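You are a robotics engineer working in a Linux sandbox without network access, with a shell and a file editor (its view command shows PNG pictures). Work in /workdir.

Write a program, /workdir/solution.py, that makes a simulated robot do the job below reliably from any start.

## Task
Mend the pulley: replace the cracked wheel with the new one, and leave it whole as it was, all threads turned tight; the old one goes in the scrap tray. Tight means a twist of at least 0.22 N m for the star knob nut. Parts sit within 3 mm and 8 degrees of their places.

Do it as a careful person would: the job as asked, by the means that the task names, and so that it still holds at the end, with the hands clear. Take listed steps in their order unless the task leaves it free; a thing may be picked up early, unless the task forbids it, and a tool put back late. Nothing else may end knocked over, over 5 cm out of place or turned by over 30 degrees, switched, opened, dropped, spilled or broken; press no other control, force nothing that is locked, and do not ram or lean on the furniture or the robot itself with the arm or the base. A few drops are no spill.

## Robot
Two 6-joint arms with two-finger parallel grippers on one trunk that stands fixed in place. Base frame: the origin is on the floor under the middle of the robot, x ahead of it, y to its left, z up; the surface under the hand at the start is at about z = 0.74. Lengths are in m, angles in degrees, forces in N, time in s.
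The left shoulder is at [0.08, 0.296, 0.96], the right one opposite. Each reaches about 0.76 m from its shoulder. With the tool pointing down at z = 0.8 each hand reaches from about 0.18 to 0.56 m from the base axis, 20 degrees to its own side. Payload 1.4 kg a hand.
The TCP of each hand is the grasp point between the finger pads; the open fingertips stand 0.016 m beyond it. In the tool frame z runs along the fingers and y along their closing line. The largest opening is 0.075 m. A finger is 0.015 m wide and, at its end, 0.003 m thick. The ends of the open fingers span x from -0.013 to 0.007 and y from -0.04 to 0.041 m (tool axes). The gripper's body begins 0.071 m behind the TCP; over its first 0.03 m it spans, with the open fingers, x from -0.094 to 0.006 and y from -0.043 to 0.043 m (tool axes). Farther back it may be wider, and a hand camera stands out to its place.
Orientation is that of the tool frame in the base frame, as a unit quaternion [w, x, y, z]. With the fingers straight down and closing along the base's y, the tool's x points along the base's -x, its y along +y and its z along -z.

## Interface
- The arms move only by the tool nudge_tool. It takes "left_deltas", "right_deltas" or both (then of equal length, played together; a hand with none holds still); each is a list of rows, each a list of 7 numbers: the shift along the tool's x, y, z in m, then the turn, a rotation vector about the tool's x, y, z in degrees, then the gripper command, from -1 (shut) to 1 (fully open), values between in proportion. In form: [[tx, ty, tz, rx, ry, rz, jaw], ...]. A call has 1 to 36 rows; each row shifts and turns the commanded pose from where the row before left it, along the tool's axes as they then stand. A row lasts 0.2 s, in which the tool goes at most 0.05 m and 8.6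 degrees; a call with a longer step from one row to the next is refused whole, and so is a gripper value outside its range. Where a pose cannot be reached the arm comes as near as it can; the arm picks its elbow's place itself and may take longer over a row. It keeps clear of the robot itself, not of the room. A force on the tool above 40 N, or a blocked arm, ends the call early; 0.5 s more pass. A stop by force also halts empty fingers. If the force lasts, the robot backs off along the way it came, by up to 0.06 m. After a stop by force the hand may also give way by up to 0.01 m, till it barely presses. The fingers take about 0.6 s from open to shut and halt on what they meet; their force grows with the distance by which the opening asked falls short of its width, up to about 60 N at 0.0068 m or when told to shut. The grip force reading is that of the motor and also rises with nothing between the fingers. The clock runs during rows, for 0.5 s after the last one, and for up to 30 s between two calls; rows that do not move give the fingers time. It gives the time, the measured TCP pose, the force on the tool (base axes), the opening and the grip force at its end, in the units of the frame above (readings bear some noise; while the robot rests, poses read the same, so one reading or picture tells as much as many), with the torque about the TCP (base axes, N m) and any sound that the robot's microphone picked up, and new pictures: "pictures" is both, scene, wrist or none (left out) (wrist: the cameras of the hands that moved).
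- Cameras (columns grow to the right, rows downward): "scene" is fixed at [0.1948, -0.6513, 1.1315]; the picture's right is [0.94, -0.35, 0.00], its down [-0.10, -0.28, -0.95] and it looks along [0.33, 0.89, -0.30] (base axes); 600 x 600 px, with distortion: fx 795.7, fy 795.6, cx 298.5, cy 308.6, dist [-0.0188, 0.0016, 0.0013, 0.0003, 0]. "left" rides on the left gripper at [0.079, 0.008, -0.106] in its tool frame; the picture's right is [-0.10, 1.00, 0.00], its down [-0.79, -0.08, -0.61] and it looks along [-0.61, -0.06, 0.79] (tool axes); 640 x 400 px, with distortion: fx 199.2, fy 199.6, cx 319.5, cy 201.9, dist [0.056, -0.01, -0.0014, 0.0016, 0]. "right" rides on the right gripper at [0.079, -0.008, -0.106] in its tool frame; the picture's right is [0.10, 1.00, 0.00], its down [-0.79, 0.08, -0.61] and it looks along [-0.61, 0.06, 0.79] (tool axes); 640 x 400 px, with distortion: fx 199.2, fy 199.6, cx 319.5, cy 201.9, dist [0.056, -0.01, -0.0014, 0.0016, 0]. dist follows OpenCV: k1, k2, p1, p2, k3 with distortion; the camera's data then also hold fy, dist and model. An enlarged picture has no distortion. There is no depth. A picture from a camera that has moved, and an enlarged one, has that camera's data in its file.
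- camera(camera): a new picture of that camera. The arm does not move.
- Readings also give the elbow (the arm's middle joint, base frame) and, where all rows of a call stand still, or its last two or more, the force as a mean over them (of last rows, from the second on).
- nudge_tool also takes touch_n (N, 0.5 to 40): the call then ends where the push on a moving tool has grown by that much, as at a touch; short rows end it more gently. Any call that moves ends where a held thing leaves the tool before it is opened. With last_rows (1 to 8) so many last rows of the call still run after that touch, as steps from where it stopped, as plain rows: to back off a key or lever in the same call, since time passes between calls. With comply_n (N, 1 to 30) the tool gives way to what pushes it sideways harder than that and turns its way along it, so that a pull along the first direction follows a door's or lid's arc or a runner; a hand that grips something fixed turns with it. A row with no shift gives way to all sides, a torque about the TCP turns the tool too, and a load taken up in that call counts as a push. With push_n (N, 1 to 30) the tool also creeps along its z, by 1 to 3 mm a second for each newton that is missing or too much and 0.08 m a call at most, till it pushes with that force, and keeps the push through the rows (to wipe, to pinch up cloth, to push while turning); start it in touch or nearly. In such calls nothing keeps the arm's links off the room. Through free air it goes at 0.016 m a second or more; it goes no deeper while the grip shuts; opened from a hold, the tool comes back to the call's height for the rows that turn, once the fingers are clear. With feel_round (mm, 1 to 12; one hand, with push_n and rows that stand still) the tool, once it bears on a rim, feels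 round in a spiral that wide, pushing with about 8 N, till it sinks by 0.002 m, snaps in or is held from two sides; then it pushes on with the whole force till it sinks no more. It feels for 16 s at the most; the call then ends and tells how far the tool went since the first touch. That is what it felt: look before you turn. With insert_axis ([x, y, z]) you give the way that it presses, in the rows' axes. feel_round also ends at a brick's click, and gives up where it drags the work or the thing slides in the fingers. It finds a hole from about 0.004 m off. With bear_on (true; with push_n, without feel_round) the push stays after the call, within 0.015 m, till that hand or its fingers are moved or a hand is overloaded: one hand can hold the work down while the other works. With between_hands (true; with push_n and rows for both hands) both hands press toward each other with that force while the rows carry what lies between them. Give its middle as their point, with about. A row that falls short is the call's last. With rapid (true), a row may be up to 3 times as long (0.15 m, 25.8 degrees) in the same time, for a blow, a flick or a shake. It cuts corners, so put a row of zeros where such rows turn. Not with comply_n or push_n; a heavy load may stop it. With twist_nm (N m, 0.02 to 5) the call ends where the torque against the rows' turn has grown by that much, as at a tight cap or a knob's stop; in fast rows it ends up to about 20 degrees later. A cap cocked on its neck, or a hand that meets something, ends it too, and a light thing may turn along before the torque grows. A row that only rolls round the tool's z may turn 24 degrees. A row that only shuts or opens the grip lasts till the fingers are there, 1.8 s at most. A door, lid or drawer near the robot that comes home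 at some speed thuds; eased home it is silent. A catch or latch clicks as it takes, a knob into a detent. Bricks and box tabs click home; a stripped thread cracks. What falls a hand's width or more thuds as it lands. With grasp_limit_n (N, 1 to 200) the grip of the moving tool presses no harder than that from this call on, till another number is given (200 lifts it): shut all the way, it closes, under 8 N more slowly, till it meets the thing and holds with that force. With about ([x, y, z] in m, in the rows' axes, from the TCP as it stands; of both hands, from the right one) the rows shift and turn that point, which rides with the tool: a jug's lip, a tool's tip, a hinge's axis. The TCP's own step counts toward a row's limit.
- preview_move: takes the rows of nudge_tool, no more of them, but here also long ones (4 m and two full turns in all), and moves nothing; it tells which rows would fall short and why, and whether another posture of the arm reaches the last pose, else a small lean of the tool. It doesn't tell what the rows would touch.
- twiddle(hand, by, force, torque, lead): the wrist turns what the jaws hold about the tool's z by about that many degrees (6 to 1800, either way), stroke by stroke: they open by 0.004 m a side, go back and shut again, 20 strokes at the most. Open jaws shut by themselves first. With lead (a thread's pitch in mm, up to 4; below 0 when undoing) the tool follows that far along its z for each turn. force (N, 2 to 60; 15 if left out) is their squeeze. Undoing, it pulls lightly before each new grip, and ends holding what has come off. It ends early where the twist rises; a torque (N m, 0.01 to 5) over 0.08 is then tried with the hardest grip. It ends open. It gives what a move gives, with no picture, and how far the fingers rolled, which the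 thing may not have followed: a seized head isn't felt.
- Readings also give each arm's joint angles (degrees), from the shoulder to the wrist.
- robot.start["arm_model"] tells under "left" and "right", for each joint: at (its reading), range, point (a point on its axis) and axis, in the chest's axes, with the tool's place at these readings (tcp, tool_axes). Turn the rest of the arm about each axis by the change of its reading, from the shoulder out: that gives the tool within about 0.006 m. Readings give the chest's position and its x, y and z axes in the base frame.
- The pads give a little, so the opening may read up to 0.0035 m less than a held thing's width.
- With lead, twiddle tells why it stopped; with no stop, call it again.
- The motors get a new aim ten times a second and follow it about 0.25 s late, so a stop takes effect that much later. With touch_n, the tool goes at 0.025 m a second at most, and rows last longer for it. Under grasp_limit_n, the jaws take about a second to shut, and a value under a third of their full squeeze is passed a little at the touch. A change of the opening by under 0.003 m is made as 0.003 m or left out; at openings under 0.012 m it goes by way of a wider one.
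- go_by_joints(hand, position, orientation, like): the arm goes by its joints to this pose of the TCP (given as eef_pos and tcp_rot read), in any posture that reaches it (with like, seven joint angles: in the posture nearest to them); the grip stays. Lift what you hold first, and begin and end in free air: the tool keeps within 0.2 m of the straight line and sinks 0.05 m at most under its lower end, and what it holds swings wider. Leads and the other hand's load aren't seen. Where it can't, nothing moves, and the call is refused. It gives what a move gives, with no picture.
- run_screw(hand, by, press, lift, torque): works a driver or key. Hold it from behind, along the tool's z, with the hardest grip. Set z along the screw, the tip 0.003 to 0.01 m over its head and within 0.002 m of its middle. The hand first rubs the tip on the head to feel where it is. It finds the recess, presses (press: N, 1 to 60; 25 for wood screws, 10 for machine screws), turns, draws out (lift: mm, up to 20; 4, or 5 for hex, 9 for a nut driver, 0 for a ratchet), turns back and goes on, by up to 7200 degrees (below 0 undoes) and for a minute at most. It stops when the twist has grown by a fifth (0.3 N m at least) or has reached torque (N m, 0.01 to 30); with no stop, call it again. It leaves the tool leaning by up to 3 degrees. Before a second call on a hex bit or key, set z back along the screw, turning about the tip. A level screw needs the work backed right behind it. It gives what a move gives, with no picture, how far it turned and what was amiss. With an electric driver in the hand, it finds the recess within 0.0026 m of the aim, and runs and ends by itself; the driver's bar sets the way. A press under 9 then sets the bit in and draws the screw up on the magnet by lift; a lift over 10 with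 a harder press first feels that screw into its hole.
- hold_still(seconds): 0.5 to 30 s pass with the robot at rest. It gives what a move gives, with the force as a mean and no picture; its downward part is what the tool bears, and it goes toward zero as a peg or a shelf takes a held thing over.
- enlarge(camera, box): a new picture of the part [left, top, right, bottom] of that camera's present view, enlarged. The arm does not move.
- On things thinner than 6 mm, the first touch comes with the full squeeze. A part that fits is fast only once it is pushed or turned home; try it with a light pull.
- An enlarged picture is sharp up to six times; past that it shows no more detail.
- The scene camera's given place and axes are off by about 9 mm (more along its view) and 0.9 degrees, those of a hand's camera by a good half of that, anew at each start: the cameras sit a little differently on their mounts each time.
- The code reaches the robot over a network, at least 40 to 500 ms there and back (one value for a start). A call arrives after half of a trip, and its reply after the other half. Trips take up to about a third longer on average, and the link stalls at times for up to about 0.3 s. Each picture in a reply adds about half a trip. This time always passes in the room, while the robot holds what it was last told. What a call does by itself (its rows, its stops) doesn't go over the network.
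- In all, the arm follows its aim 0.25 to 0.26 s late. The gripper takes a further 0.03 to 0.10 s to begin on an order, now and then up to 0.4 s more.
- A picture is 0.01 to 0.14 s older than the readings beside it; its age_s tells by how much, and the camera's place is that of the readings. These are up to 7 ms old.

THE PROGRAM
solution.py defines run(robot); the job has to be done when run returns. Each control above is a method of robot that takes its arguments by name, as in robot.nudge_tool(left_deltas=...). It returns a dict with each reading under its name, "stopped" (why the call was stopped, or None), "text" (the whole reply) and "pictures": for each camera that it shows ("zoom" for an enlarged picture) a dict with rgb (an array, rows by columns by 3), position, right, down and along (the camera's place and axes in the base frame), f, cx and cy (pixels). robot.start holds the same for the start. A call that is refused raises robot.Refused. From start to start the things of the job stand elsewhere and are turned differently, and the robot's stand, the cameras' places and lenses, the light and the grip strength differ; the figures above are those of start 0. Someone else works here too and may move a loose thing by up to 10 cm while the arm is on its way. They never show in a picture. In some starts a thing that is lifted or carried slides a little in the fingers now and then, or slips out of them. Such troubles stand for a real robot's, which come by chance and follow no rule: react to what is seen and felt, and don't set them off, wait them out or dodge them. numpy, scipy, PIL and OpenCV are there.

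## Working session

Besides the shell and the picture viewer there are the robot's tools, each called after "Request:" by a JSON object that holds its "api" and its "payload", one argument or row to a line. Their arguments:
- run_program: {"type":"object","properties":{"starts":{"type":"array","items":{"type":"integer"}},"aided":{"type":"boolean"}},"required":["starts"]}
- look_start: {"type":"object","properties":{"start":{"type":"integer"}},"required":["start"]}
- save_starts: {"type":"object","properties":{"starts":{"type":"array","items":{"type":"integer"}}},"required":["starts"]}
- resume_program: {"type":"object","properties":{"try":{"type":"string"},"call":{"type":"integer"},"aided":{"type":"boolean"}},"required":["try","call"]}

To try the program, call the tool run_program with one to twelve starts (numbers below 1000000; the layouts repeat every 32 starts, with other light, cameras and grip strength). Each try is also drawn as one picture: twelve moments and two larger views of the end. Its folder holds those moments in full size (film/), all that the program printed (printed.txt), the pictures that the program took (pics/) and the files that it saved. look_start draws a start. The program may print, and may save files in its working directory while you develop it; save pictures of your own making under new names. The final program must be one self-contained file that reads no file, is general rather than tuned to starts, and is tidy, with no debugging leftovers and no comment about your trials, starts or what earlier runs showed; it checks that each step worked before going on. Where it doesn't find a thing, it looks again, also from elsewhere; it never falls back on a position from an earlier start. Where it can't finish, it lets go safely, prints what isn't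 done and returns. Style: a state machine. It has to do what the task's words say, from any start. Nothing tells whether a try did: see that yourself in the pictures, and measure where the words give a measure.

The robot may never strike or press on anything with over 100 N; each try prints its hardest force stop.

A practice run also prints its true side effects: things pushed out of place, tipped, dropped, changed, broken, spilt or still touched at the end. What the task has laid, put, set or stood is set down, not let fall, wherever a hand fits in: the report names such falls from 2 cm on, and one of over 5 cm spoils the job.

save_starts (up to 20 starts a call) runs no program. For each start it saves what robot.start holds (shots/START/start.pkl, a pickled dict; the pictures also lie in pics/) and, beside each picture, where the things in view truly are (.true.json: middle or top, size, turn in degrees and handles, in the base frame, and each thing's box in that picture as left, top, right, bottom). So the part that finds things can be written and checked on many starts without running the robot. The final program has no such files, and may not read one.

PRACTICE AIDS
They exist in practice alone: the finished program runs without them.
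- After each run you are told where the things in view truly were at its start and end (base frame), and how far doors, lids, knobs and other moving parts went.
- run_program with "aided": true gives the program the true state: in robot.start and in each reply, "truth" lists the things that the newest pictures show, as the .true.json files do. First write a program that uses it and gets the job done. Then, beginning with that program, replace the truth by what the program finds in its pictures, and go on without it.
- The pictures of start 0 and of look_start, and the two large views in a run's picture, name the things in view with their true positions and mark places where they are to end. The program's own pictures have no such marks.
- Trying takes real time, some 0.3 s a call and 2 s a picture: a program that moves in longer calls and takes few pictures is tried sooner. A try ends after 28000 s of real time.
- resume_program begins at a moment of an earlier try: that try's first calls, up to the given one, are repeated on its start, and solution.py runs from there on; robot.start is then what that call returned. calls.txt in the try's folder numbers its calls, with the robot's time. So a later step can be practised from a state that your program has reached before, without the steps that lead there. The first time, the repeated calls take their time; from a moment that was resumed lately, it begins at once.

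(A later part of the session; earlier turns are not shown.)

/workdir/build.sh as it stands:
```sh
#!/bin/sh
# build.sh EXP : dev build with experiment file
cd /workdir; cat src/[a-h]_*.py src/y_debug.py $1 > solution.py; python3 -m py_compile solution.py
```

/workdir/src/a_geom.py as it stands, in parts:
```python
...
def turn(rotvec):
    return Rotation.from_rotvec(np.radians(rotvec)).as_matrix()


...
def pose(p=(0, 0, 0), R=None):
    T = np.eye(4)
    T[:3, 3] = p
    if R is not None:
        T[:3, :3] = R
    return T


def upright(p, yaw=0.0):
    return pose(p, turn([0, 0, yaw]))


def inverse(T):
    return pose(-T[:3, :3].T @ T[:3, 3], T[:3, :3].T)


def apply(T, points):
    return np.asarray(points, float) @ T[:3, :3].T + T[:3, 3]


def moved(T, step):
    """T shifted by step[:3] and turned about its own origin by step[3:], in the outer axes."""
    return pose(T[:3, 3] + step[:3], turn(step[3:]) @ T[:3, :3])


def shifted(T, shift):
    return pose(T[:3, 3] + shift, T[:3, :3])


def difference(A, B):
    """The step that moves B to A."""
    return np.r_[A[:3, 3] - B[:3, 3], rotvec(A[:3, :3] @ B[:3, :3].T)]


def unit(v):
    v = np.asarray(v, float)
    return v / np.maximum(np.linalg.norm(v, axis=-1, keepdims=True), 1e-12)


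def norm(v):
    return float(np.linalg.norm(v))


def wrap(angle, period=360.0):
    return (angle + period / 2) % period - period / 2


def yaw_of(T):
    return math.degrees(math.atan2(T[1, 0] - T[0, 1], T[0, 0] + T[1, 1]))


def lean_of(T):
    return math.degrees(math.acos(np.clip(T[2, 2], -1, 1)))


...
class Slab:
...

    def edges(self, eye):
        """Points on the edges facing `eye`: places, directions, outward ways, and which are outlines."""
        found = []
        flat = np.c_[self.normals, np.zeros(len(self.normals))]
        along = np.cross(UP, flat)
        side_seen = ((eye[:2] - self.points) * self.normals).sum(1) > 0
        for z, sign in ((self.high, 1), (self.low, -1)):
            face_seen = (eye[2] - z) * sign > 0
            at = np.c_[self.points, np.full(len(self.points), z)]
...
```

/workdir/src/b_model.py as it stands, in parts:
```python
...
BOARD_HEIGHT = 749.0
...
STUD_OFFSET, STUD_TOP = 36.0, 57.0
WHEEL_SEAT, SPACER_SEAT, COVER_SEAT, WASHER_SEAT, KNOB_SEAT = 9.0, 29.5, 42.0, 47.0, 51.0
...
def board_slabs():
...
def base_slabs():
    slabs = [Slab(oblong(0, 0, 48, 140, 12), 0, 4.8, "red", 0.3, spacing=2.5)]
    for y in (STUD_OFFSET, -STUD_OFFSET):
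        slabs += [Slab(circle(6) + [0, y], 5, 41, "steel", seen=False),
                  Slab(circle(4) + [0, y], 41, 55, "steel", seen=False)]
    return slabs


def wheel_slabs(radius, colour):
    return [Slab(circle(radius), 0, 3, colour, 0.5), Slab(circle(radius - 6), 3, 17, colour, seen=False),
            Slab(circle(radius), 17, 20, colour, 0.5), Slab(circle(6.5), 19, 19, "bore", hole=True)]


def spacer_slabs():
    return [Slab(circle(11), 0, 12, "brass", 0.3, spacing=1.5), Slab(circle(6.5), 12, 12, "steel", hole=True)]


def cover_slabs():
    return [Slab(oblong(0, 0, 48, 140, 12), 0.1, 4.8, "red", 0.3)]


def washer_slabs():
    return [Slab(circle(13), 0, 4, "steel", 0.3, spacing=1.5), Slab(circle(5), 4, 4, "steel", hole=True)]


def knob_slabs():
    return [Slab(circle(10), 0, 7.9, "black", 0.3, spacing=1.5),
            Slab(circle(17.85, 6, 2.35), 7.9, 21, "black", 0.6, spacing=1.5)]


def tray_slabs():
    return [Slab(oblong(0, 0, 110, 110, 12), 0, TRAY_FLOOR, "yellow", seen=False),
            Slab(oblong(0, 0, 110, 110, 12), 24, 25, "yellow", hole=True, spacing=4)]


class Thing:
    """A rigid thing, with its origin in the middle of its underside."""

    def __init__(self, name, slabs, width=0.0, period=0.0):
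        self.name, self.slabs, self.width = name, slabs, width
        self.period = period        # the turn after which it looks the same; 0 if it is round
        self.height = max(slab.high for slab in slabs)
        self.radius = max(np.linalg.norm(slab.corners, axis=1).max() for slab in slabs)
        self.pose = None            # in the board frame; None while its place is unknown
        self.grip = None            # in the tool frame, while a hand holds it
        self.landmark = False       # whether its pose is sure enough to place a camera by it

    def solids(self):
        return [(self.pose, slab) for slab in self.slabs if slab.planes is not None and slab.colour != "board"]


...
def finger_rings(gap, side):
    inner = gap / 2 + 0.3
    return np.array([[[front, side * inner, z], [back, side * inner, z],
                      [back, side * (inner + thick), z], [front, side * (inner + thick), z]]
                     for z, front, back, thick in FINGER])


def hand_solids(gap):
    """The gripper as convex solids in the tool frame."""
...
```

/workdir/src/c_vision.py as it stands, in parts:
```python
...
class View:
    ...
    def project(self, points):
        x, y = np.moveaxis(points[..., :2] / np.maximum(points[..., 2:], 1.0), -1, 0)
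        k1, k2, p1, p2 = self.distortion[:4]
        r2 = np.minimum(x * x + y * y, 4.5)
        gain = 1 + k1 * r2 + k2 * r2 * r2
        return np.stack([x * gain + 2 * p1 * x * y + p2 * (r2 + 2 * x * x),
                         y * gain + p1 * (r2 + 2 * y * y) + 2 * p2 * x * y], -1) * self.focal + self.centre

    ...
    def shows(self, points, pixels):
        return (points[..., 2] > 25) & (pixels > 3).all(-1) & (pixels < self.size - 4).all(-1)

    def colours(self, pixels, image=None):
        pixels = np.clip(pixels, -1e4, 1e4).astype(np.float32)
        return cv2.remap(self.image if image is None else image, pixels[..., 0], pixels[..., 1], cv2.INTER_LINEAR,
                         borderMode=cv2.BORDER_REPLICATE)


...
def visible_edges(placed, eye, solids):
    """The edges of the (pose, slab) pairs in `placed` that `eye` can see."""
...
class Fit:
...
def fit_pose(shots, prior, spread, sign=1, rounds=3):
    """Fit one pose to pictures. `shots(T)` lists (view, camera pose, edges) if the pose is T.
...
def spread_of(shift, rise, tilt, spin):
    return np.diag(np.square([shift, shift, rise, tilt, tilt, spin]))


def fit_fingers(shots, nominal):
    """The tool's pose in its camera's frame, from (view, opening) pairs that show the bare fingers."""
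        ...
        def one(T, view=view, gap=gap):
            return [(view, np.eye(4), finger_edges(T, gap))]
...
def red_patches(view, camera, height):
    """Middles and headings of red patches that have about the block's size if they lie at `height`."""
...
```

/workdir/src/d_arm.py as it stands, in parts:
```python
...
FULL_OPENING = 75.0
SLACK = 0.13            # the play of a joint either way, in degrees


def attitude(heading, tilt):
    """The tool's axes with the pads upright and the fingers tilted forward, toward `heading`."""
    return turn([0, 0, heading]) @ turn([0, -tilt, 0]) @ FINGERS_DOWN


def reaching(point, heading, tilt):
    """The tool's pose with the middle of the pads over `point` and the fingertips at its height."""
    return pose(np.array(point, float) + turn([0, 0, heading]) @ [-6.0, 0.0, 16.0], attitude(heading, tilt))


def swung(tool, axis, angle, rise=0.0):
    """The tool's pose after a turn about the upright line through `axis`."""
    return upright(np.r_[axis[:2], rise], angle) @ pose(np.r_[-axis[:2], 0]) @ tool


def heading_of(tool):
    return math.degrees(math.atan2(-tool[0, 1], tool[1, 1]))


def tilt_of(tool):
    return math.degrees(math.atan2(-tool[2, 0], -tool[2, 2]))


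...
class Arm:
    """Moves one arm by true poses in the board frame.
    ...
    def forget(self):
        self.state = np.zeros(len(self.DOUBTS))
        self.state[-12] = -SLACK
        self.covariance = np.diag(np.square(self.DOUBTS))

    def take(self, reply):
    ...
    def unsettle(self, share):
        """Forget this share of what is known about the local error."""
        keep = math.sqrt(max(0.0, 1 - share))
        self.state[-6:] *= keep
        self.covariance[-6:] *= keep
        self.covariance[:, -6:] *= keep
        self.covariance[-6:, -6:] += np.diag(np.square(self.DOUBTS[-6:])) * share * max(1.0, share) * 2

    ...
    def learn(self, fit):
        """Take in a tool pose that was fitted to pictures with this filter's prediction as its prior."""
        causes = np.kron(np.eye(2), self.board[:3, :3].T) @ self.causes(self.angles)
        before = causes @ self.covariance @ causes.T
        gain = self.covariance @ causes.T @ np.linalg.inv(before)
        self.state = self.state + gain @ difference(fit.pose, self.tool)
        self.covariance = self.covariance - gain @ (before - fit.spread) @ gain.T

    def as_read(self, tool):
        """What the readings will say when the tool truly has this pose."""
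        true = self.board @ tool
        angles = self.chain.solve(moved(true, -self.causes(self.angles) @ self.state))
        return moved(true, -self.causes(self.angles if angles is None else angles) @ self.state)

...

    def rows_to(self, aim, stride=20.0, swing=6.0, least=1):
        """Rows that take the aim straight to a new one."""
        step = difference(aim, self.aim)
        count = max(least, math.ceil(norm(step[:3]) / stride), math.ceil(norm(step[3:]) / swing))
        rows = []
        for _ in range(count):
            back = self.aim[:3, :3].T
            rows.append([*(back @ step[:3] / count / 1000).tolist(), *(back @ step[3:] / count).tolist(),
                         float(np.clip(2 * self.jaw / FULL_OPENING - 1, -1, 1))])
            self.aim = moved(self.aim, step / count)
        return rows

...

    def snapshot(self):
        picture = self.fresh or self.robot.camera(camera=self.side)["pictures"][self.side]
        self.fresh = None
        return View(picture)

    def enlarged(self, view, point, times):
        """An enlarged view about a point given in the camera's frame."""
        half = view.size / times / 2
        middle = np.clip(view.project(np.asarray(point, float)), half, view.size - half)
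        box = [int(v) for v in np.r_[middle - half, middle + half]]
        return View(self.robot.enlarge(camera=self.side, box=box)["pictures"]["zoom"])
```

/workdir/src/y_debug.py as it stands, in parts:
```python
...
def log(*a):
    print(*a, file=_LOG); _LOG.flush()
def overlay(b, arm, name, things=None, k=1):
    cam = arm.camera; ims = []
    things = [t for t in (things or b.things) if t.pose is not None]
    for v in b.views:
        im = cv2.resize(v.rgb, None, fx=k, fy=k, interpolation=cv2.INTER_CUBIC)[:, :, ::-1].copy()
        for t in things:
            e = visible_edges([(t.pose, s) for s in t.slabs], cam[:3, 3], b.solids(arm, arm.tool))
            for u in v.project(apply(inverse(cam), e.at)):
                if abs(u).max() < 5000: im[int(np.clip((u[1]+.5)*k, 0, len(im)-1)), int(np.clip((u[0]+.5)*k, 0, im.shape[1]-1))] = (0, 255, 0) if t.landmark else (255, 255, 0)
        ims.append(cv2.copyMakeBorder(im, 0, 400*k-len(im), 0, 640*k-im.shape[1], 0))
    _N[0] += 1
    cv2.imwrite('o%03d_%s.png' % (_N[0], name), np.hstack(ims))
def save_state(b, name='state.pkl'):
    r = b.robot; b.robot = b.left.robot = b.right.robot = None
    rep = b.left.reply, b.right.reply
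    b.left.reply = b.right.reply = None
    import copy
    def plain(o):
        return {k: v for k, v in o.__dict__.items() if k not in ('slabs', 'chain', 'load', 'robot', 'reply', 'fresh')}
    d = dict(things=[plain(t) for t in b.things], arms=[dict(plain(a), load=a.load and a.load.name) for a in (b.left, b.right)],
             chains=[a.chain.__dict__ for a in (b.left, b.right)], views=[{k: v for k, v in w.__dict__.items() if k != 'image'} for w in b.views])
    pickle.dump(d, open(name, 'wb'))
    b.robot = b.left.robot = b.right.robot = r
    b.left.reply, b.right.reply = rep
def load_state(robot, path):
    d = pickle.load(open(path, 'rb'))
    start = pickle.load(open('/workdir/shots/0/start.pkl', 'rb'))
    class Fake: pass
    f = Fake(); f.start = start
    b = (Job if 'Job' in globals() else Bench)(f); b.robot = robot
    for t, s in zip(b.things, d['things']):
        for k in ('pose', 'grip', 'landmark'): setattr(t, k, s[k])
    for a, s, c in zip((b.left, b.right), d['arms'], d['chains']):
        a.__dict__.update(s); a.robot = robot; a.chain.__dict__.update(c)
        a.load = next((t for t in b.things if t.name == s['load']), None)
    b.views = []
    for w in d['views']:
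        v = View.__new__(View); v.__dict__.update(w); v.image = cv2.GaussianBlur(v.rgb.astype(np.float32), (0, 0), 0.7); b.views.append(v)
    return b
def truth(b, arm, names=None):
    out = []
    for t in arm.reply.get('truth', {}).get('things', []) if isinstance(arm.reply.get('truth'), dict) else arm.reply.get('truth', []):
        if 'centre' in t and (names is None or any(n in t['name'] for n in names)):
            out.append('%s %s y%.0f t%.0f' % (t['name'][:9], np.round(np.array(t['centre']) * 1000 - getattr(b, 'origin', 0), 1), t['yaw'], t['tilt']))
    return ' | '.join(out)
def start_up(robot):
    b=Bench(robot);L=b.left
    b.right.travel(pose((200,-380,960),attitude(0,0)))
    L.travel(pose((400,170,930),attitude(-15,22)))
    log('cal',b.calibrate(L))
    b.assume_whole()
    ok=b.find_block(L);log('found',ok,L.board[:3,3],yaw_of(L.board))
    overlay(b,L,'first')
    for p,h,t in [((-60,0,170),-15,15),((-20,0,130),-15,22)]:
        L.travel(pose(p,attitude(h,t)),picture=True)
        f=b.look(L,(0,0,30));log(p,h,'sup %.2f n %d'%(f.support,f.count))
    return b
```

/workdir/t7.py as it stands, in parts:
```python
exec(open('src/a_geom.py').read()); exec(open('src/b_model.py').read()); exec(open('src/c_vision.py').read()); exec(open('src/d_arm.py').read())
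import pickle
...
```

```bash
cd /workdir
python3 - <<'EOF'
s=open('src/d_arm.py').read()
a=s.index('    def rows_to(')
b=s.index('    def snapshot(')
s=s[:a]+'''    def rows_to(self, aim, stride, swing, least=1):
        """Rows that take the aim straight to a new one."""
        step = difference(aim, self.aim)
        count = max(least, math.ceil(norm(step[:3]) / stride), math.ceil(norm(step[3:]) / swing))
        rows = []
        for _ in range(count):
            back = self.aim[:3, :3].T
            rows.append([*(back @ step[:3] / count / 1000).tolist(), *(back @ step[3:] / count).tolist(),
                         float(np.clip(2 * self.jaw / FULL_OPENING - 1, -1, 1))])
            self.aim = moved(self.aim, step / count)
        return rows

    def run(self, rows, picture=False, **options):
        """Play rows. Gives why they were stopped, or None; raises Slipped if the load has left the fingers."""
        for first in range(0, len(rows), 36):
            shot = picture and first + 36 >= len(rows)
            reply = self.robot.nudge_tool(**{self.side + "_deltas": rows[first:first + 36]},
                                          pictures="wrist" if shot else "none", **options)
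            self.take(reply)
            self.fresh = reply.get("pictures", {}).get(self.side)
            if reply["stopped"]:
                self.aim = self.reading.copy()
                break
        if self.load is not None:
            self.load.pose = self.tool @ self.load.grip
            if self.gap < self.load.width - 8:
                raise Slipped(self)
        return reply["stopped"]

    @property
    def strain(self):
        """How far the aim lies from the tool, which friction, weight and contact hold back."""
        return difference(self.aim, self.reading)

    def travel(self, tools, stride=16.0, swing=7.0, **options):
        """Go through true poses in free air."""
        offset = self.strain * 0.4
        offset[2] = np.clip(self.strain[2], 0, 12)
        aims = [moved(self.as_read(tool), offset) for tool in tools]
        return self.run([row for aim in aims for row in self.rows_to(aim, stride, swing)], **options)

    def follow(self, tools, stride=8.0, swing=8.2, **options):
        """Go through true poses, of which the first is meant to be the present one."""
        offset = difference(self.aim, self.as_read(tools[0]))
        aims = [moved(self.as_read(tool), offset) for tool in tools[1:]]
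        return self.run([row for aim in aims for row in self.rows_to(aim, stride, swing)], **options)

    def shift(self, step, stride=6.0, swing=4.0, least=1, **options):
        """Move the aim by a step given in the board's axes."""
        step = np.kron(np.eye(2), self.board[:3, :3]) @ step
        return self.run(self.rows_to(moved(self.aim, step), stride, swing, least), **options)

    def correction(self, tool):
        """A step toward a pose. Small misses are partly chance, so they are not made up in full."""
        miss = difference(tool, self.tool)
        miss[:2] *= 0.7 if norm(miss[:2]) < 2.5 else 0.9
        miss[3:] *= 0.8
        return miss

    def home_in(self, tool, aside=1.0, below=1.0, above=1.0, tries=8):
        """Nudge the tool until it is no farther beside, below and above a pose than this."""
        for _ in range(tries):
            miss, step = difference(tool, self.tool), self.correction(tool)
            level = -above < miss[2] < below
            if level and norm(miss[:2]) < aside and norm(miss[3:]) < 1.0:
                return True
            if level or (miss[2] < 0 and self.force[2] > PRESSING):
                step[2] = 0
            if self.shift(step):
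                break
        return False

    def rise_to(self, height, **options):
        """Go straight up until the tool is at least at this height."""
        over = self.tool
        for _ in range(6):
            short = height - self.tool[2, 3]
            if short <= 0:
                return True
            step = self.correction(over)
            step[2] = short + 2 + max(0.0, -self.strain[2])
            if self.shift(step, stride=8.0, **options):
                break
        return self.tool[2, 3] >= height

    def set_jaw(self, opening, **options):
        self.jaw = float(np.clip(opening, 0, FULL_OPENING))
        return self.shift(np.zeros(6), least=2, **options)

'''+s[b:]
s=s.replace('''SLACK = 0.13            # the play of a joint either way, in degrees
''','''SLACK = 0.13            # the play of a joint either way, in degrees
PRESSING = 4.0          # an upward force on the tool that friction alone does not explain, in newtons


class Trouble(Exception):
    """A step did not work."""


class Slipped(Trouble):
    """A thing has left the fingers."""

    def __init__(self, arm):
        super().__init__("the %s slipped out of the fingers" % arm.load.name)
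        arm.load.grip = arm.load = None
''')
open('src/d_arm.py','w').write(s)

s=open('src/a_geom.py').read()
s=s.replace('''    def edges(self, eye):''','''    def distance(self, points):
        """How far points lie outside the outline, seen from above."""
        return (points[:, :2] @ self.corner_normals.T - (self.corners * self.corner_normals).sum(1)).max(1)

    def edges(self, eye):''')
s=s.replace('''def unit(v):''','''def between(A, B, share):
    return moved(A, difference(B, A) * share)


def unit(v):''')
open('src/a_geom.py','w').write(s)

s=open('src/b_model.py').read()
s=s.replace('''    def __init__(self, name, slabs, width=0.0, period=0.0):
        self.name, self.slabs, self.width = name, slabs, width
''','''    def __init__(self, name, slabs, width=0.0, tips=0.0, period=0.0):
        self.name, self.slabs = name, slabs
        self.width = width          # between the fingers
        self.tips = tips            # the height of the fingertips above its underside in a good grip
''')
s=s.replace('''        self.landmark = False       # whether its pose is sure enough to place a camera by it

    def solids(self):
        return [(self.pose, slab) for slab in self.slabs if slab.planes is not None and slab.colour != "board"]
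''','''        self.solids = [slab for slab in slabs if slab.planes is not None and slab.colour != "board"]

    @property
    def place(self):
        return self.pose[:3, 3].copy()

    @property
    def middle(self):
        return apply(self.pose, (0, 0, self.height / 2))
''')
s+='''

def hand_points(gap):
    """Points on the side of the gripper and its camera that faces the work, in the tool frame."""
    points = [[x, y, -71] for x in np.linspace(-94, 6, 7) for y in np.linspace(-43, 43, 6)]
    points += [[x, y, -101] for x in np.linspace(-94, 20, 6) for y in (-65, 65)]
    points += [[x, y, z] for x, z in ((45, -100), (68, -88), (88, -98), (104, -112), (112, -130)) for y in (-30, 0, 30)]
    for side in (1, -1):
        rings = finger_rings(gap, side)
        for a, b in zip(rings, rings[1:]):
            for share in (0, 0.33, 0.66):
                ring = a + (b - a) * share
                points += [*ring, (ring[0] + ring[1]) / 2, (ring[2] + ring[3]) / 2]
    return np.array(points, float)
'''
open('src/b_model.py','w').write(s)

s=open('src/c_vision.py').read()
s+='''

def outline_matches(view, camera, slab, around, height, reach, yaws, count):
    """Where on a level plane the picture best shows the slab's top outline: (score, x, y, yaw), best first."""
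    half = int(reach + np.linalg.norm(slab.corners, axis=1).max() + 4)
    axis = np.arange(-half, half + 1.0)
    grid = np.stack([*np.meshgrid(around[0] + axis, around[1] + axis), np.full((len(axis),) * 2, height)], -1)
    local = apply(inverse(camera), grid)
    pixels = view.project(local)
    plan = cv2.GaussianBlur(np.log(view.colours(pixels) + 20), (0, 0), 1.0)
    shown = cv2.erode(view.shows(local, pixels).astype(np.uint8), np.ones((5, 5)))
    gx, gy = (cv2.Sobel(plan, cv2.CV_32F, k, 1 - k) / 8 for k in (1, 0))
    xx, xy, yy = (gx * gx).sum(2), (gx * gy).sum(2), (gy * gy).sum(2)
    weight = shown / (xx + yy + 0.025 ** 2)
    straight, slanted = ((xx - yy) * weight).astype(np.float32), (2 * xy * weight).astype(np.float32)
    every = max(1, len(slab.points) // 48)
    span, best, best_yaw = 2 * int(reach) + 1, -np.inf, 0.0
    for yaw in yaws:
        R = turn([0, 0, yaw])[:2, :2]
        corners = np.round(slab.points[::every] @ R.T).astype(int) + half - int(reach)
        score = sum(straight[y:y + span, x:x + span] * (nx * nx - ny * ny) + slanted[y:y + span, x:x + span] * 2 * nx * ny
                    for (x, y), (nx, ny) in zip(corners, slab.normals[::every] @ R.T)) / len(corners)
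        best, best_yaw = np.maximum(best, score), np.where(score > best, yaw, best_yaw)
    best = best.astype(np.float32)
    rows, columns = np.nonzero((best == cv2.dilate(best, np.ones((11, 11)))) & (best > 0.15))
    return sorted(((best[r, c], around[0] + c - int(reach), around[1] + r - int(reach), best_yaw[r, c])
                   for r, c in zip(rows, columns)), reverse=True)[:count]
'''
open('src/c_vision.py','w').write(s)
EOF
cat > src/e_bench.py <<'EOF'


# ----------------------------------------------------------------------------------------------
# The bench: what lies where, kept up to date by looking
# ----------------------------------------------------------------------------------------------

RESTING = spread_of(2.0, 0.2, 0.3, 3.0)
HELD = spread_of(1.5, 1.5, 2.5, 3.0)


class Bench:
    def __init__(self, robot):
        self.robot = robot
        self.left, self.right = Arm(robot, "left"), Arm(robot, "right")
        self.board = Thing("board", board_slabs())
        self.base = Thing("base", base_slabs(), period=180)
        self.old_wheel = Thing("cracked wheel", wheel_slabs(29, "olive"), 58, 1.0)
        self.new_wheel = Thing("new wheel", wheel_slabs(29, "white"), 58, 1.0)
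        self.small_wheel = Thing("small wheel", wheel_slabs(23, "black"))
        self.cover = Thing("cover", cover_slabs(), 48, -6.0, period=180)
        self.tray = Thing("scrap tray", tray_slabs(), period=90)
        self.spacers = [Thing("spacer %d" % k, spacer_slabs(), 22, 2.0) for k in (1, 2)]
        self.washers = [Thing("washer %d" % k, washer_slabs(), 26, 0.0) for k in (1, 2)]
        self.knobs = [Thing("knob %d" % k, knob_slabs(), 36, 4.0, period=60) for k in (1, 2)]
        self.things = [self.board, self.base, self.old_wheel, self.new_wheel, self.small_wheel, self.cover, self.tray,
                       *self.spacers, *self.washers, *self.knobs]
        self.stack = []             # the base and what sits on its studs
        self.views = []

    def on_stud(self, index, height, yaw=0.0):
        """The pose at a height on stud 0, which bears the large wheel, or stud 1."""
        return self.base.pose @ upright((0, STUD_OFFSET * (1 - 2 * index), height), yaw)

    def assume_whole(self, yaw=0.0):
        self.board.pose, self.base.pose = np.eye(4), upright((0, 0, 0), yaw)
        self.cover.pose = self.base.pose @ pose((0, 0, COVER_SEAT))
        for k, wheel in enumerate((self.old_wheel, self.small_wheel)):
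            wheel.pose = self.on_stud(k, WHEEL_SEAT)
            self.spacers[k].pose = self.on_stud(k, SPACER_SEAT)
            self.washers[k].pose = self.on_stud(k, WASHER_SEAT)
            self.knobs[k].pose = self.on_stud(k, KNOB_SEAT)
        self.stack = [self.base, self.old_wheel, self.small_wheel, self.cover, *self.spacers, *self.washers, *self.knobs]

    def solids(self, arm, tool, skip=()):
        """All that can hide something from the camera of `arm` with its tool at `tool`."""
        solids = [(tool, planes, 1.2, None) for planes in hand_solids(arm.gap)]
        for thing in self.things:
            if thing.pose is not None and thing not in skip:
                T = tool @ thing.grip if thing is arm.load else thing.pose
                solids += [(T, slab.planes, 0.5 if thing is self.board else 1.0, slab) for slab in thing.solids]
        return solids

    def look(self, arm, at=None, times=2.5):
        """Take pictures, enlarged about the point `at` if given, and place the hand and the block by them."""
        self.views = [arm.snapshot()]
        if at is not None:
            self.views.append(arm.enlarged(self.views[0], apply(inverse(arm.camera), at), times))
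        fit = self.fit_hand(arm, [self.board], arm.spread())
        if fit.support < 0.55 and fit.count > 60:
            arm.unsettle(3.0)
            fit = self.fit_hand(arm, [self.board], arm.spread())
        if fit.support >= 0.5:
            arm.learn(fit)
        if arm.load is not None:
            arm.load.pose = arm.tool @ arm.load.grip
        return fit

    def fit_hand(self, arm, marks, spread):
        placed = [(thing.pose, slab) for thing in marks for slab in thing.slabs]

        def shots(tool):
            camera = tool @ inverse(arm.mount)
            edges = visible_edges(placed, camera[:3, 3], self.solids(arm, tool))
            return [(view, camera, edges) for view in self.views]
        return fit_pose(shots, arm.tool, spread, sign=-1, rounds=2 if np.trace(spread) < 8 else 5)

    def fit_things(self, arm, things, prior, spread, rounds=3):
        """Fit things to the pictures of the last look as one rigid whole; `prior` is a pose of the first."""
        camera, others = arm.camera, self.solids(arm, arm.tool, skip=things)
        offsets = [np.eye(4)] + [inverse(things[0].pose) @ thing.pose for thing in things[1:]]
        if not things[0].period:
            spread = spread.copy()
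            spread[5, 5] = 1e-4

        def shots(T):
            own = [(T @ at, slab.planes, 0.3, slab) for thing, at in zip(things, offsets) for slab in thing.solids]
            placed = [(T @ at, slab) for thing, at in zip(things, offsets) for slab in thing.slabs]
            edges = visible_edges(placed, camera[:3, 3], own + others)
            return [(view, camera, edges) for view in self.views]
        return fit_pose(shots, prior, spread, rounds=rounds)

    def fit_block(self, arm):
        """Follow the block, which has a little play between its cleats."""
        plates = [thing for thing in (self.base, self.cover) if thing in self.stack]
        level = upright((*self.base.place[:2], 0), yaw_of(self.base.pose))
        fit = self.fit_things(arm, plates, level, spread_of(0.7, 0.1, 0.1, 0.6), rounds=2)
        if fit.support > 0.5:
            change = fit.pose @ inverse(self.base.pose)
            for thing in self.stack:
                thing.pose = change @ thing.pose
        return fit

    def fit_load(self, arm, spread=HELD):
        """Fit the held thing to the pictures of the last look, and note how it sits in the hand."""
        fit = self.fit_things(arm, [arm.load], arm.load.pose, spread)
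        if fit.support > 0.5:
            arm.load.pose, arm.load.grip = fit.pose, inverse(arm.tool) @ fit.pose
        return fit

    def calibrate(self, arm):
        """Find where the fingers are in the hand's camera."""
        shots = []
        for opening in (16.0, FULL_OPENING):
            arm.set_jaw(opening, picture=True)
            view = arm.snapshot()
            shots += [(view, arm.gap), (arm.enlarged(view, arm.mount[:3, 3], 3.5), arm.gap)]
        fit = fit_fingers(shots, arm.mount)
        if fit.support < 0.7:
            return False
        arm.mount = fit.pose
        return True

    def find_block(self, arm):
        """Set up the board frame from one picture of the hand's camera."""
        arm.board = np.eye(4)
        arm.forget()
        self.views = [arm.snapshot()]
        best = None
        for middle, yaw in red_patches(self.views[0], arm.camera, BOARD_HEIGHT + 30)[:2]:
            for heading in {0.0, round(yaw / 15) * 15.0}:
                arm.board = upright((*middle, BOARD_HEIGHT), heading)
                fit = self.first_fit(arm)
                if best is None or fit.support > best[0].support:
                    best = fit, arm.board
        if best is None or best[0].support < 0.6:
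            arm.board = np.eye(4)
            return False
        arm.board = best[1]
        arm.learn(best[0])
        return True

    def first_fit(self, arm):
        """Fit the hand's pose, given that the block is seen within a few millimetres of where it is expected."""
        tool, spread = arm.tool, arm.spread()
        lever = np.c_[np.eye(3), np.radians(np.cross(np.eye(3), [0, 0, 30] - tool[:3, 3])).T]
        sight = unit([0, 0, 30] - arm.camera[:3, 3])
        seen = lever.T @ (np.eye(3) - np.outer(sight, sight)) @ lever / 6.0 ** 2
        return self.fit_hand(arm, [self.board, self.base, self.cover], np.linalg.inv(np.linalg.inv(spread) + seen))
EOF
cat > src/f_hands.py <<'EOF'


# ----------------------------------------------------------------------------------------------
# Handling: paths, grips, setting down, and lowering onto the studs
# ----------------------------------------------------------------------------------------------

TILTS = (14, 18, 22, 26, 30, 34)


class Hands(Bench):
    def obstacles(self, skip=()):
        """(pose, slab, height of its top) for everything that a hand could run into."""
        return [(thing.pose, slab, apply(thing.pose, slab.vertices)[:, 2].max()) for thing in self.things
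                if thing.pose is not None and thing.grip is None and thing not in skip for slab in thing.solids]

    @staticmethod
    def body(arm):
        """Points on the hand and its load, in the tool frame."""
        if arm.load is None:
            return hand_points(arm.jaw)
        load = [np.c_[slab.points[::4], np.full(len(slab.points[::4]), slab.low)] for slab in arm.load.solids]
        return np.vstack([hand_points(arm.gap), apply(arm.load.grip, np.vstack(load))])

    @staticmethod
    def headroom(points, obstacles, aside=12.0, over=12.0):
        """How far these points have to rise to pass over everything."""
        rise = over - points[:, 2].min()
        for T, slab, top in obstacles:
            near = slab.distance(apply(inverse(T), points)) < aside
            if near.any():
                rise = max(rise, top + over - points[near, 2].min())
        return max(rise, 0.0)

    @staticmethod
    def clearance(points, obstacles):
        """The least gap between these points and anything that they would have to come down beside."""
        gap = 50.0
        for T, slab, top in obstacles:
            low = points[points[:, 2] < top - 0.5]
            if len(low):
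                gap = min(gap, slab.distance(apply(inverse(T), low)).min())
        return gap

    def glide(self, arm, goal):
        """Go to a pose, or to the lowest free one above it, as low as what lies on the way allows."""
        body, obstacles, start = self.body(arm), self.obstacles(), arm.tool
        way = difference(goal, start)
        count = max(1, math.ceil(norm(way[:2]) / 14), math.ceil(norm(way[3:]) / 6))
        path = [between(start, goal, k / count) for k in range(count + 1)]
        needs = np.array([tool[2, 3] + self.headroom(apply(tool, body), obstacles) for tool in path])
        apart = np.abs(np.arange(count + 1) - np.arange(count + 1)[:, None])
        heights = (needs - 12 * np.maximum(apart - 1, 0)).max(1)
        if not arm.rise_to(heights[0] - 2):
            raise Trouble("the %s hand could not rise" % arm.side)
        path = [shifted(tool, (0, 0, height - tool[2, 3])) for tool, height in zip(path, heights)]
        if arm.travel(path[1:] + [shifted(goal, (0, 0, needs[-1] - goal[2, 3]))], stride=20, picture=True):
            raise Trouble("the %s hand was stopped on its way" % arm.side)

    def swing_to(self, arm, point):
        """The heading that the arm has of itself at a point."""
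        away = np.array(point, float) - apply(inverse(arm.board), arm.chain.points[0])
        return math.degrees(math.atan2(away[1], away[0]))

    @staticmethod
    def opening_for(thing):
        return min(thing.width + 18, FULL_OPENING)

    def best_way(self, arm, thing, T, tilt):
        """(merit, heading) of the best way for the fingers to hold `thing` at pose T; below 0 there is none."""
        swing = self.swing_to(arm, T[:3, 3])
        if thing is self.cover:
            headings = [swing + wrap(yaw_of(T) + side - swing) for side in (90, -90)]
        else:
            headings = [swing + turned for turned in (0, 15, -15, 30, -30, 45, -45, 60, -60, 80, -80)]
        points, obstacles = hand_points(self.opening_for(thing)), self.obstacles(skip=[thing])
        best = (-np.inf, swing)
        for heading in headings:
            tool = reaching(T[:3, 3] + (0, 0, thing.tips), heading, tilt)
            merit = min(self.clearance(apply(tool, points), obstacles), 10.0) - abs(heading - swing) / 100
            if merit > best[0]:
                merit = min(merit, 0.7 * min(arm.ease(tool), arm.ease(shifted(tool, (0, 0, 45))) + 3) - abs(heading - swing) / 100)
            best = max(best, (merit, heading))
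        return best

    def plan_grip(self, arm, thing, goal):
        """(merit, heading, tilt) of a grip that suits both the thing's place and its goal."""
        plans = []
        for tilt in TILTS:
            merit, heading = self.best_way(arm, thing, thing.pose, tilt)
            plans.append((min(merit, self.best_way(arm, thing, goal, tilt)[0]) - (tilt - TILTS[0]) / 40, heading, tilt))
        return max(plans)

    def sight(self, arm, thing, spread=RESTING):
        """Look at a thing and tell whether it is about where it was."""
        self.look(arm, thing.middle, 2.0 if thing.radius > 25 else 3.0)
        if thing in self.stack:
            self.fit_block(arm)
        fit = self.fit_things(arm, [thing], thing.pose, spread)
        log('   sight', thing.name, '%.2f %d' % (fit.support, fit.count), fit.pose[:3, 3], 'lean %.1f' % lean_of(fit.pose))
        if fit.support < 0.5:
            return False
        thing.pose = fit.pose
        return True

    def pick(self, arm, thing, goal):
        """Take a thing in the fingers, in a grip that suits its goal."""
        merit, heading, tilt = self.plan_grip(arm, thing, goal)
        log('pick', thing.name, 'merit %.1f heading %.0f tilt %d' % (merit, heading, tilt))
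        if merit < 0:
            raise Trouble("the %s cannot be reached" % thing.name)

        def grip(above=0.0):
            way = heading + wrap(yaw_of(thing.pose) + 90 - heading, 180) if thing is self.cover else heading
            return reaching(thing.place + (0, 0, thing.tips + above), way, tilt)
        if arm.jaw != self.opening_for(thing):
            arm.set_jaw(self.opening_for(thing))
        over = thing.height - thing.tips
        self.glide(arm, grip(over + 22))
        for above in (over + 3, 1.5):
            if not self.sight(arm, thing):
                raise Trouble("the %s is not where it was" % thing.name)
            arm.home_in(grip(max(above, arm.tool[2, 3] - grip()[2, 3] - 100)) if above > 2 else grip(above), 1.5, 3.0, 2.0)
        self.sight(arm, thing)
        arm.home_in(grip(), 1.2, 1.5, 0.8)
        log('   at', difference(arm.tool, grip()), 'F', arm.force)
        self.close_on(arm, thing)

    def close_on(self, arm, thing):
        arm.set_jaw(0)
        log('   gap %.1f' % arm.gap)
        if not thing.width - 5 < arm.gap < thing.width + 2.5:
            arm.set_jaw(self.opening_for(thing))
            raise Trouble("the fingers missed the %s" % thing.name)
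        thing.grip, arm.load = inverse(arm.tool) @ thing.pose, thing
        thing.grip[1, 3] = 0.0
        if thing in self.stack:
            self.stack.remove(thing)

    def let_go(self, arm, picture=False):
        thing, arm.load = arm.load, None
        thing.grip = None
        arm.set_jaw(self.opening_for(thing), picture=picture)

    def holding_at(self, arm, T, heading):
        """The tool's pose that puts its load at T. A round load may be turned to suit the heading."""
        tool = T @ inverse(arm.load.grip)
        return tool if arm.load is self.cover else swung(tool, T[:3, 3], wrap(heading - heading_of(tool)))

    def watch_load(self, arm):
        """Look at how the load sits in the fingers."""
        self.look(arm, arm.load.middle, 1.6 if arm.load is self.cover else 2.5)
        before = arm.load.pose
        fit = self.fit_load(arm)
        log('   load', '%.2f %d' % (fit.support, fit.count), fit.pose[:3, 3], 'change', difference(fit.pose, before))
        return fit.support > 0.5

    def press_down(self, arm, goal, heading):
        """Lower the load until it bears on something. Tells how high above the goal that is."""
        for _ in range(14):
            tool = self.holding_at(arm, goal, heading)
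            above = arm.tool[2, 3] - tool[2, 3]
            if arm.force[2] > PRESSING or (above < 0.8 and arm.force[2] > 2) or arm.strain[2] < -14 or above < -3:
                break
            step = arm.correction(tool)
            step[2] = -np.clip(above + 1.5, 3, 9)
            arm.shift(step, stride=4)
            log('   down', arm.load.place, 'F', arm.force, 'strain', arm.strain[:3])
        return arm.load.place[2] - goal[2, 3]

    def set_down(self, arm, goal):
        thing = arm.load
        _, heading = self.best_way(arm, thing, goal, tilt_of(arm.tool))
        self.glide(arm, self.holding_at(arm, goal, heading))
        self.watch_load(arm)
        above = self.press_down(arm, goal, heading)
        log('   set down above %.1f' % above)
        self.let_go(arm)
        thing.pose = upright((*thing.place[:2], goal[2, 3]), yaw_of(thing.pose))
        arm.rise_to(goal[2, 3] + thing.height + 30, picture=True)
        self.sight(arm, thing)
EOF
cat > src/g_knobs.py <<'EOF'


# ----------------------------------------------------------------------------------------------
# The knobs: the tilted hand turns them stroke by stroke about their own upright axis
# ----------------------------------------------------------------------------------------------

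PITCH = 1.25


class Threads(Hands):
    def plan_strokes(self, arm, index):
        """(middle heading, sweep, tilt) of the longest stroke that the arm makes with ease."""
        point = self.on_stud(index, STUD_TOP + 3)[:3, 3]
        swing, plans = self.swing_to(arm, point), []
        for sweep in (120, 90, 60):
            for tilt in TILTS:
                ease = min(arm.ease(reaching(point + (0, 0, up), swing + side * sweep / 2, tilt))
                           for side in (-1, 0, 1) for up in (0, 15))
                plans.append((min(ease, 10) + sweep / 30 - tilt / 40, swing, sweep, tilt))
        return max(plans)[1:]

    def regrip(self, arm, knob, heading, tilt):
        """With the open fingers about the knob, swing to a heading, see where the knob is, and take it."""
        tool = reaching(knob.place + (0, 0, knob.tips), heading, tilt)
        back = heading_of(arm.tool) - heading
        count = max(1, math.ceil(abs(back) / 8))
        arm.travel([swung(tool, knob.place, back * (1 - k / count), 0) for k in range(1, count + 1)], swing=8.2, picture=True)
        if not self.sight(arm, knob, spread_of(0.7, 0.8, 0.7, 8.0)):
            raise Trouble("the %s is not on its stud" % knob.name)
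        arm.home_in(reaching(knob.place + (0, 0, knob.tips), heading, tilt), 1.5, 1.8, 2.0, tries=5)
        self.close_on(arm, knob)

    def stroke(self, arm, index, angle, lift=0.0, pace=8.0, **options):
        """Turn the held knob about its stud, aiming `lift` higher than the thread takes it."""
        tool, axis, start = arm.tool, self.on_stud(index, STUD_TOP)[:3, 3], heading_of(arm.tool)
        turns = np.linspace(0, angle, math.ceil(abs(angle) / pace) + 1)
        stopped = arm.follow([swung(tool, axis, a, a / 360 * PITCH + lift * min(k, 2) / 2) for k, a in enumerate(turns)],
                             **options)
        log('   stroke %.0f' % wrap(heading_of(arm.tool) - start), stopped, 'Tz', arm.torque[2], 'rise %.1f' % (arm.tool[2, 3] - tool[2, 3]), 'F', arm.force)
        return wrap(heading_of(arm.tool) - start), stopped

    def leave_on_stud(self, arm, index, height):
        knob = arm.load
        self.let_go(arm)
        knob.pose = upright(self.on_stud(index, height)[:3, 3], yaw_of(knob.pose))
        self.stack.append(knob)

    def unscrew(self, arm, index):
        """Turn a knob off its stud; it ends in the fingers."""
        knob = self.knobs[index]
        middle, sweep, tilt = self.plan_strokes(arm, index)
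        log('unscrew', index, middle, sweep, tilt)
        arm.set_jaw(self.opening_for(knob))
        self.glide(arm, reaching(knob.place + (0, 0, knob.height + 15), middle - sweep / 2, tilt))
        self.sight(arm, knob, spread_of(0.7, 0.8, 0.7, 15.0))
        arm.home_in(reaching(knob.place + (0, 0, knob.height + 2), middle - sweep / 2, tilt), 1.5, 3.0, 3.0)
        for _ in range(2400 // sweep):
            self.regrip(arm, knob, middle - sweep / 2, tilt)
            height, level = knob.place[2], arm.tool[2, 3]
            near_end = height + sweep / 360 * PITCH > STUD_TOP - 1.8
            turned, stopped = self.stroke(arm, index, sweep, 6.0 if near_end else 0.0, twist_nm=0.45)
            if near_end:
                arm.shift([0, 0, 6, 0, 0, 0], least=2)
                log('   pull %.1f' % (arm.tool[2, 3] - level), arm.force)
                if arm.tool[2, 3] > level + 3.5:
                    return
                arm.shift([0, 0, -12, 0, 0, 0])
            self.leave_on_stud(arm, index, height + turned / 360 * PITCH)
        raise Trouble("the %s does not come off" % knob.name)
EOF
python3 - <<'EOF'
s=open('/workdir/src/y_debug.py').read()
a=s.index('def start_up')
s=s[:a]+'''def top_class():
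    return next(globals()[n] for n in ('Job', 'Threads') if n in globals())
def start_up(robot):
    b=top_class()(robot);L=b.left
    b.right.travel([pose((200,-380,960),attitude(0,0))],stride=30)
    L.travel([pose((400,170,930),attitude(-15,22))])
    log('cal',b.calibrate(L))
    b.assume_whole()
    ok=b.find_block(L);log('found',ok,L.board[:3,3],yaw_of(L.board))
    overlay(b,L,'first')
    for p,h,t in [((-60,0,170),-15,15),((-20,0,130),-15,22)]:
        L.travel([pose(p,attitude(h,t))],picture=True)
        f=b.look(L,(0,0,30));log(p,h,'sup %.2f n %d'%(f.support,f.count),'sd',np.sqrt(np.diag(f.spread)))
        f=b.fit_block(L);log('  block %.2f'%f.support,difference(f.pose,np.eye(4)))
    return b
'''
s=s.replace("(0, 255, 0) if t.landmark else (255, 255, 0)","(0, 255, 0) if t is b.board else (255, 255, 0)")
s=s.replace("for k in ('pose', 'grip', 'landmark'): setattr(t, k, s[k])","for k in ('pose', 'grip'): setattr(t, k, s[k])\n    b.stack = [t for n in d['stack'] for t in b.things if t.name == n]")
s=s.replace("d = dict(things=","d = dict(stack=[t.name for t in b.stack], things=")
s=s.replace("('slabs', 'chain'","('slabs', 'solids', 'chain'")
s=s.replace("(Job if 'Job' in globals() else Bench)(f)","top_class()(f)")
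s=s.replace("    r = b.robot; b.robot","    log('STATE', name, 'call', getattr(b.robot, 'n', None))\n    r = b.robot; b.robot")
s+='''class Counted:
    def __init__(self, robot, n=0):
        self.r, self.n, self.start, self.Refused = robot, n, robot.start, robot.Refused
    def __getattr__(self, name):
        def call(**k):
            out = getattr(self.r, name)(**k); self.n += 1
            if out.get('stopped') or out.get('sound'): log('   !! call', self.n, out.get('stopped'), out.get('sound'))
            return out
        return call
'''
open('/workdir/src/y_debug.py','w').write(s)
EOF
cat > exp.py <<'EOF'
def run(robot):
    robot=Counted(robot)
    b=start_up(robot);L=b.left
    save_state(b,'s0.pkl')
    spots=[(-75,y) for y in (170,115,60,10,-40)]
    for i in (0,1):
        b.unscrew(L,i); save_state(b,'k%d.pkl'%i)
        b.set_down(L,upright((*spots[i],0))); overlay(b,L,'k%d'%i); log(truth(b,L,['knob']))
    save_state(b,'s1.pkl')
EOF
./build.sh exp.py
```

```text
(no output)
```

Request:
{"api": "run_program", "payload": {
  "starts": [3,11],
  "aided": true
}}

```text
start 3: the program crashed; ended at 248 s after 128 calls; force stops 0; side effects: none; picture: runs/016_start3/film.png
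truly, at the start (base frame, m): small black wheel middle [0.505, 0.034, 0.768], turned -90.0 degrees; new wheel middle [0.485, -0.095, 0.759], turned -90.0 degrees; pulley block cover middle [0.505, 0.07, 0.793], turned -90.0 degrees; thick washer middle [0.505, 0.106, 0.798], turned -90.0 degrees; thick washer middle [0.505, 0.034, 0.798], turned -90.0 degrees; star knob nut middle [0.505, 0.106, 0.81], turned -90.0 degrees; star knob nut middle [0.505, 0.034, 0.81], turned -90.0 degrees; cracked wheel middle [0.505, 0.106, 0.768], turned -90.0 degrees; scrap top [0.515, -0.22, 0.753], turned -90.0 degrees; pulley block base middle [0.505, 0.07, 0.778], turned -90.0 degrees; scrap tray middle [0.515, -0.22, 0.761], turned -90.0 degrees; pulley project board middle [0.55, 0.07, 0.749], turned -90.0 degrees
truly, at the end (base frame, m): small black wheel middle [0.505, 0.034, 0.768], turned -89.0 degrees; new wheel middle [0.485, -0.095, 0.759], turned -90.0 degrees; pulley block cover middle [0.505, 0.07, 0.793], turned -90.0 degrees; thick washer middle [0.505, 0.106, 0.798], turned -90.0 degrees; thick washer middle [0.505, 0.034, 0.798], turned -90.0 degrees; star knob nut middle [0.43, 0.241, 0.759], turned -26.0 degrees; star knob nut middle [0.505, 0.034, 0.811], turned 31.0 degrees; cracked wheel middle [0.505, 0.106, 0.768], turned -89.0 degrees; scrap top [0.515, -0.22, 0.753], turned -90.0 degrees; pulley block base middle [0.505, 0.07, 0.778], turned -89.0 degrees; pulley project board middle [0.55, 0.07, 0.749], turned -90.0 degrees; scrap tray middle [0.515, -0.22, 0.761], turned -90.0 degrees; pulley block leaflet middle [0.846, 0.038, 0.873], turned -90.0 degrees
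Traceback (most recent call last):
  File "solution.py", line 1320, in run
    b.unscrew(L,i); save_state(b,'k%d.pkl'%i)
    ~~~~~~~~~^^^^^
  File "solution.py", line 1223, in unscrew
    self.regrip(arm, knob, middle - sweep / 2, tilt)
    ~~~~~~~~~~~^^^^^^^^^^^^^^^^^^^^^^^^^^^^^^^^^^^^^
  File "solution.py", line 1194, in regrip
    raise Trouble("the %s is not on its stud" % knob.name)
<run_path>.Trouble: the knob 2 is not on its stud

start 11: the program crashed; ended at 219 s after 134 calls; force stops 0; side effects: none; picture: runs/016_start11/film.png
truly, at the start (base frame, m): small black wheel middle [0.555, 0.184, 0.768], turned -90.0 degrees; new wheel middle [0.535, 0.055, 0.759], turned -90.0 degrees; pulley block cover middle [0.555, 0.22, 0.793], turned -90.0 degrees; thick washer middle [0.555, 0.256, 0.798], turned -90.0 degrees; thick washer middle [0.555, 0.184, 0.798], turned -90.0 degrees; star knob nut middle [0.555, 0.256, 0.81], turned -90.0 degrees; star knob nut middle [0.555, 0.184, 0.81], turned -90.0 degrees; cracked wheel middle [0.555, 0.256, 0.768], turned -90.0 degrees; scrap top [0.565, -0.07, 0.753], turned -90.0 degrees; pulley block base middle [0.555, 0.22, 0.778], turned -90.0 degrees; scrap tray middle [0.565, -0.07, 0.761], turned -90.0 degrees; pulley project board middle [0.6, 0.22, 0.749], turned -90.0 degrees
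truly, at the end (base frame, m): small black wheel middle [0.556, 0.184, 0.768], turned -89.0 degrees; new wheel middle [0.535, 0.055, 0.759], turned -90.0 degrees; pulley block cover middle [0.556, 0.22, 0.793], turned -89.0 degrees; thick washer middle [0.556, 0.256, 0.798], turned -89.0 degrees; thick washer middle [0.556, 0.184, 0.798], turned -89.0 degrees; star knob nut middle [0.482, 0.391, 0.759], turned -131.0 degrees; star knob nut middle [0.555, 0.184, 0.811], turned 151.0 degrees; cracked wheel middle [0.555, 0.256, 0.768], turned -89.0 degrees; scrap top [0.565, -0.07, 0.753], turned -90.0 degrees; pulley block base middle [0.555, 0.22, 0.778], turned -89.0 degrees; pulley project board middle [0.6, 0.22, 0.749], turned -90.0 degrees; scrap tray middle [0.565, -0.07, 0.761], turned -90.0 degrees; pulley block leaflet middle [0.886, 0.233, 0.873], turned -89.0 degrees
Traceback (most recent call last):
  File "solution.py", line 1320, in run
    b.unscrew(L,i); save_state(b,'k%d.pkl'%i)
    ~~~~~~~~~^^^^^
  File "solution.py", line 1223, in unscrew
    self.regrip(arm, knob, middle - sweep / 2, tilt)
    ~~~~~~~~~~~^^^^^^^^^^^^^^^^^^^^^^^^^^^^^^^^^^^^^
  File "solution.py", line 1194, in regrip
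    raise Trouble("the %s is not on its stud" % knob.name)
<run_path>.Trouble: the knob 2 is not on its stud
```

```bash
cd /workdir; cut -c1-150 runs/016_start3/log.txt | awk 'NR<16 || NR>32'; echo; tail -22 runs/016_start11/log.txt | cut -c1-150
```

```text
cal True
found True [521.29  52.15 749.  ] 0.0
(-60, 0, 170) -15 sup 0.89 n 684 sd [0.18 0.2  0.22 0.05 0.06 0.04]
  block 0.76 [ 0.06 -0.03 -0.08  0.04 -0.03 -0.04]
(-20, 0, 130) -15 sup 0.90 n 615 sd [0.13 0.14 0.16 0.04 0.05 0.03]
  block 0.82 [ 0.02 -0.   -0.09  0.04 -0.04 -0.02]
STATE s0.pkl call 11
unscrew 0 -24.6657161159538 120 14
   sight knob 1 0.89 238 [-0.17 35.59 50.5 ] lean 0.2
   sight knob 1 0.85 238 [-0.15 35.44 50.57] lean 0.1
   gap 34.6
   stroke 120 None Tz -0.08 rise 0.4 F [3.  0.  0.7]
   sight knob 1 0.76 238 [-0.46 35.67 51.77] lean 1.2
   gap 34.6
   stroke 119 None Tz -0.06 rise -0.4 F [-6.5  4.3 -0.5]
   stroke 119 None Tz -0.08 rise 1.1 F [ 4.3 -2.3  1. ]
   sight knob 1 0.81 244 [-0.31 35.49 54.07] lean 0.4
   gap 34.3
   stroke 120 None Tz -0.09 rise 0.1 F [-2.5  0.6 -1. ]
   sight knob 1 0.81 244 [-0.32 35.48 54.51] lean 0.4
   gap 34.1
   stroke 120 None Tz -0.1 rise -0.4 F [-5.3  3.  -0.2]
   sight knob 1 0.64 244 [-0.51 35.36 55.42] lean 0.4
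   gap 34.1
   stroke 120 None Tz -0.11 rise 1.5 F [ 8.3 -2.9 -1.1]
   pull 1.0 [-4.3  2.4 -2.9]
   sight knob 1 0.86 242 [-0.42 35.53 55.36] lean 0.4
   gap 34.1
   stroke 120 None Tz -0.07 rise 0.6 F [-0.7 -0.6 -2.8]
   pull 1.2 [-7.   2.7 -4.3]
   sight knob 1 0.84 244 [-0.44 35.73 55.62] lean 0.4
   gap 34.1
   stroke 120 None Tz -0.05 rise 5.2 F [ 4.2 -2.5  0.1]
   pull 8.4 [-5.9  3.2 -0.4]
STATE k0.pkl call 100
   load 0.91 192 [-78.43 170.19  10.38] change [ 1.42 -0.22 -0.62  0.1  -1.44 -0.35]
   down [-73.63 170.65   5.61] F [-1.1  1.  -0.1] strain [ 4.24 -2.46  0.29]
   down [-73.34 169.68   0.69] F [-1.3  0.2 -1.6] strain [ 3.17 -2.11 -1.85]
   down [-73.47 170.51  -1.6 ] F [-4.3  1.   3.1] strain [ 2.16 -2.77 -2.55]
   set down above -1.6
   sight knob 1 0.84 238 [-74.53 170.81  -0.07] lean 0.1
star knob [430. 241. 759.] y-26 t0 | star knob [505.  34. 810.] y-89 t0
unscrew 1 -31.583599227632345 120 18
   sight knob 2 0.82 238 [  0.15 -36.27  50.81] lean 0.1
   sight knob 2 0.79 256 [  0.14 -36.2   51.19] lean 0.4
   gap 34.8
   stroke 120 None Tz -0.08 rise 0.7 F [-9.2  6.7 -0.1]
   sight knob 2 0.48 252 [  0.19 -36.55  51.4 ] lean 0.2

   pull 1.9 [-3.6  0.1 -6.4]
   sight knob 1 0.83 256 [-0.47 35.74 55.41] lean 0.4
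   gap 34.7
   stroke 120 None Tz -0.01 rise 4.0 F [-5.7  1.8 -0.9]
   pull 9.3 [ 6.9 -0.3 -0.4]
STATE k0.pkl call 97
   load 0.86 252 [-73.63 164.61  13.35] change [0.55 0.24 0.68 0.64 0.62 0.07]
   down [-73.83 170.83   8.52] F [ 1.4  0.9 -0.3] strain [-2.46  3.54  0.59]
   down [-73.78 170.95   1.95] F [-1.4 -1.3  0.3] strain [-3.32  3.6  -1.71]
   down [-73.47 171.01  -0.1 ] F [ 1.  -0.6  2.8] strain [-4.29  2.76 -3.01]
   set down above -0.1
   sight knob 1 0.79 258 [-73.01 170.84  -0.04] lean 0.2
star knob [482. 391. 759.] y-131 t0 | star knob [555. 184. 810.] y-89 t0
unscrew 1 -13.964492323072104 120 18
   sight knob 2 0.82 238 [  0.04 -35.97  50.92] lean 0.6
   sight knob 2 0.73 252 [  0.08 -35.85  50.96] lean 0.8
   gap 34.0
   stroke 120 None Tz 0.02 rise 0.8 F [ 7.8 -0.2  0. ]
   sight knob 2 0.76 248 [  0.18 -35.93  51.38] lean 0.3
   gap 33.8
   stroke 120 None Tz -0.05 rise 0.3 F [-4.9  1.6  0.5]
   sight knob 2 0.48 250 [ -0.   -36.19  51.62] lean 0.1
```

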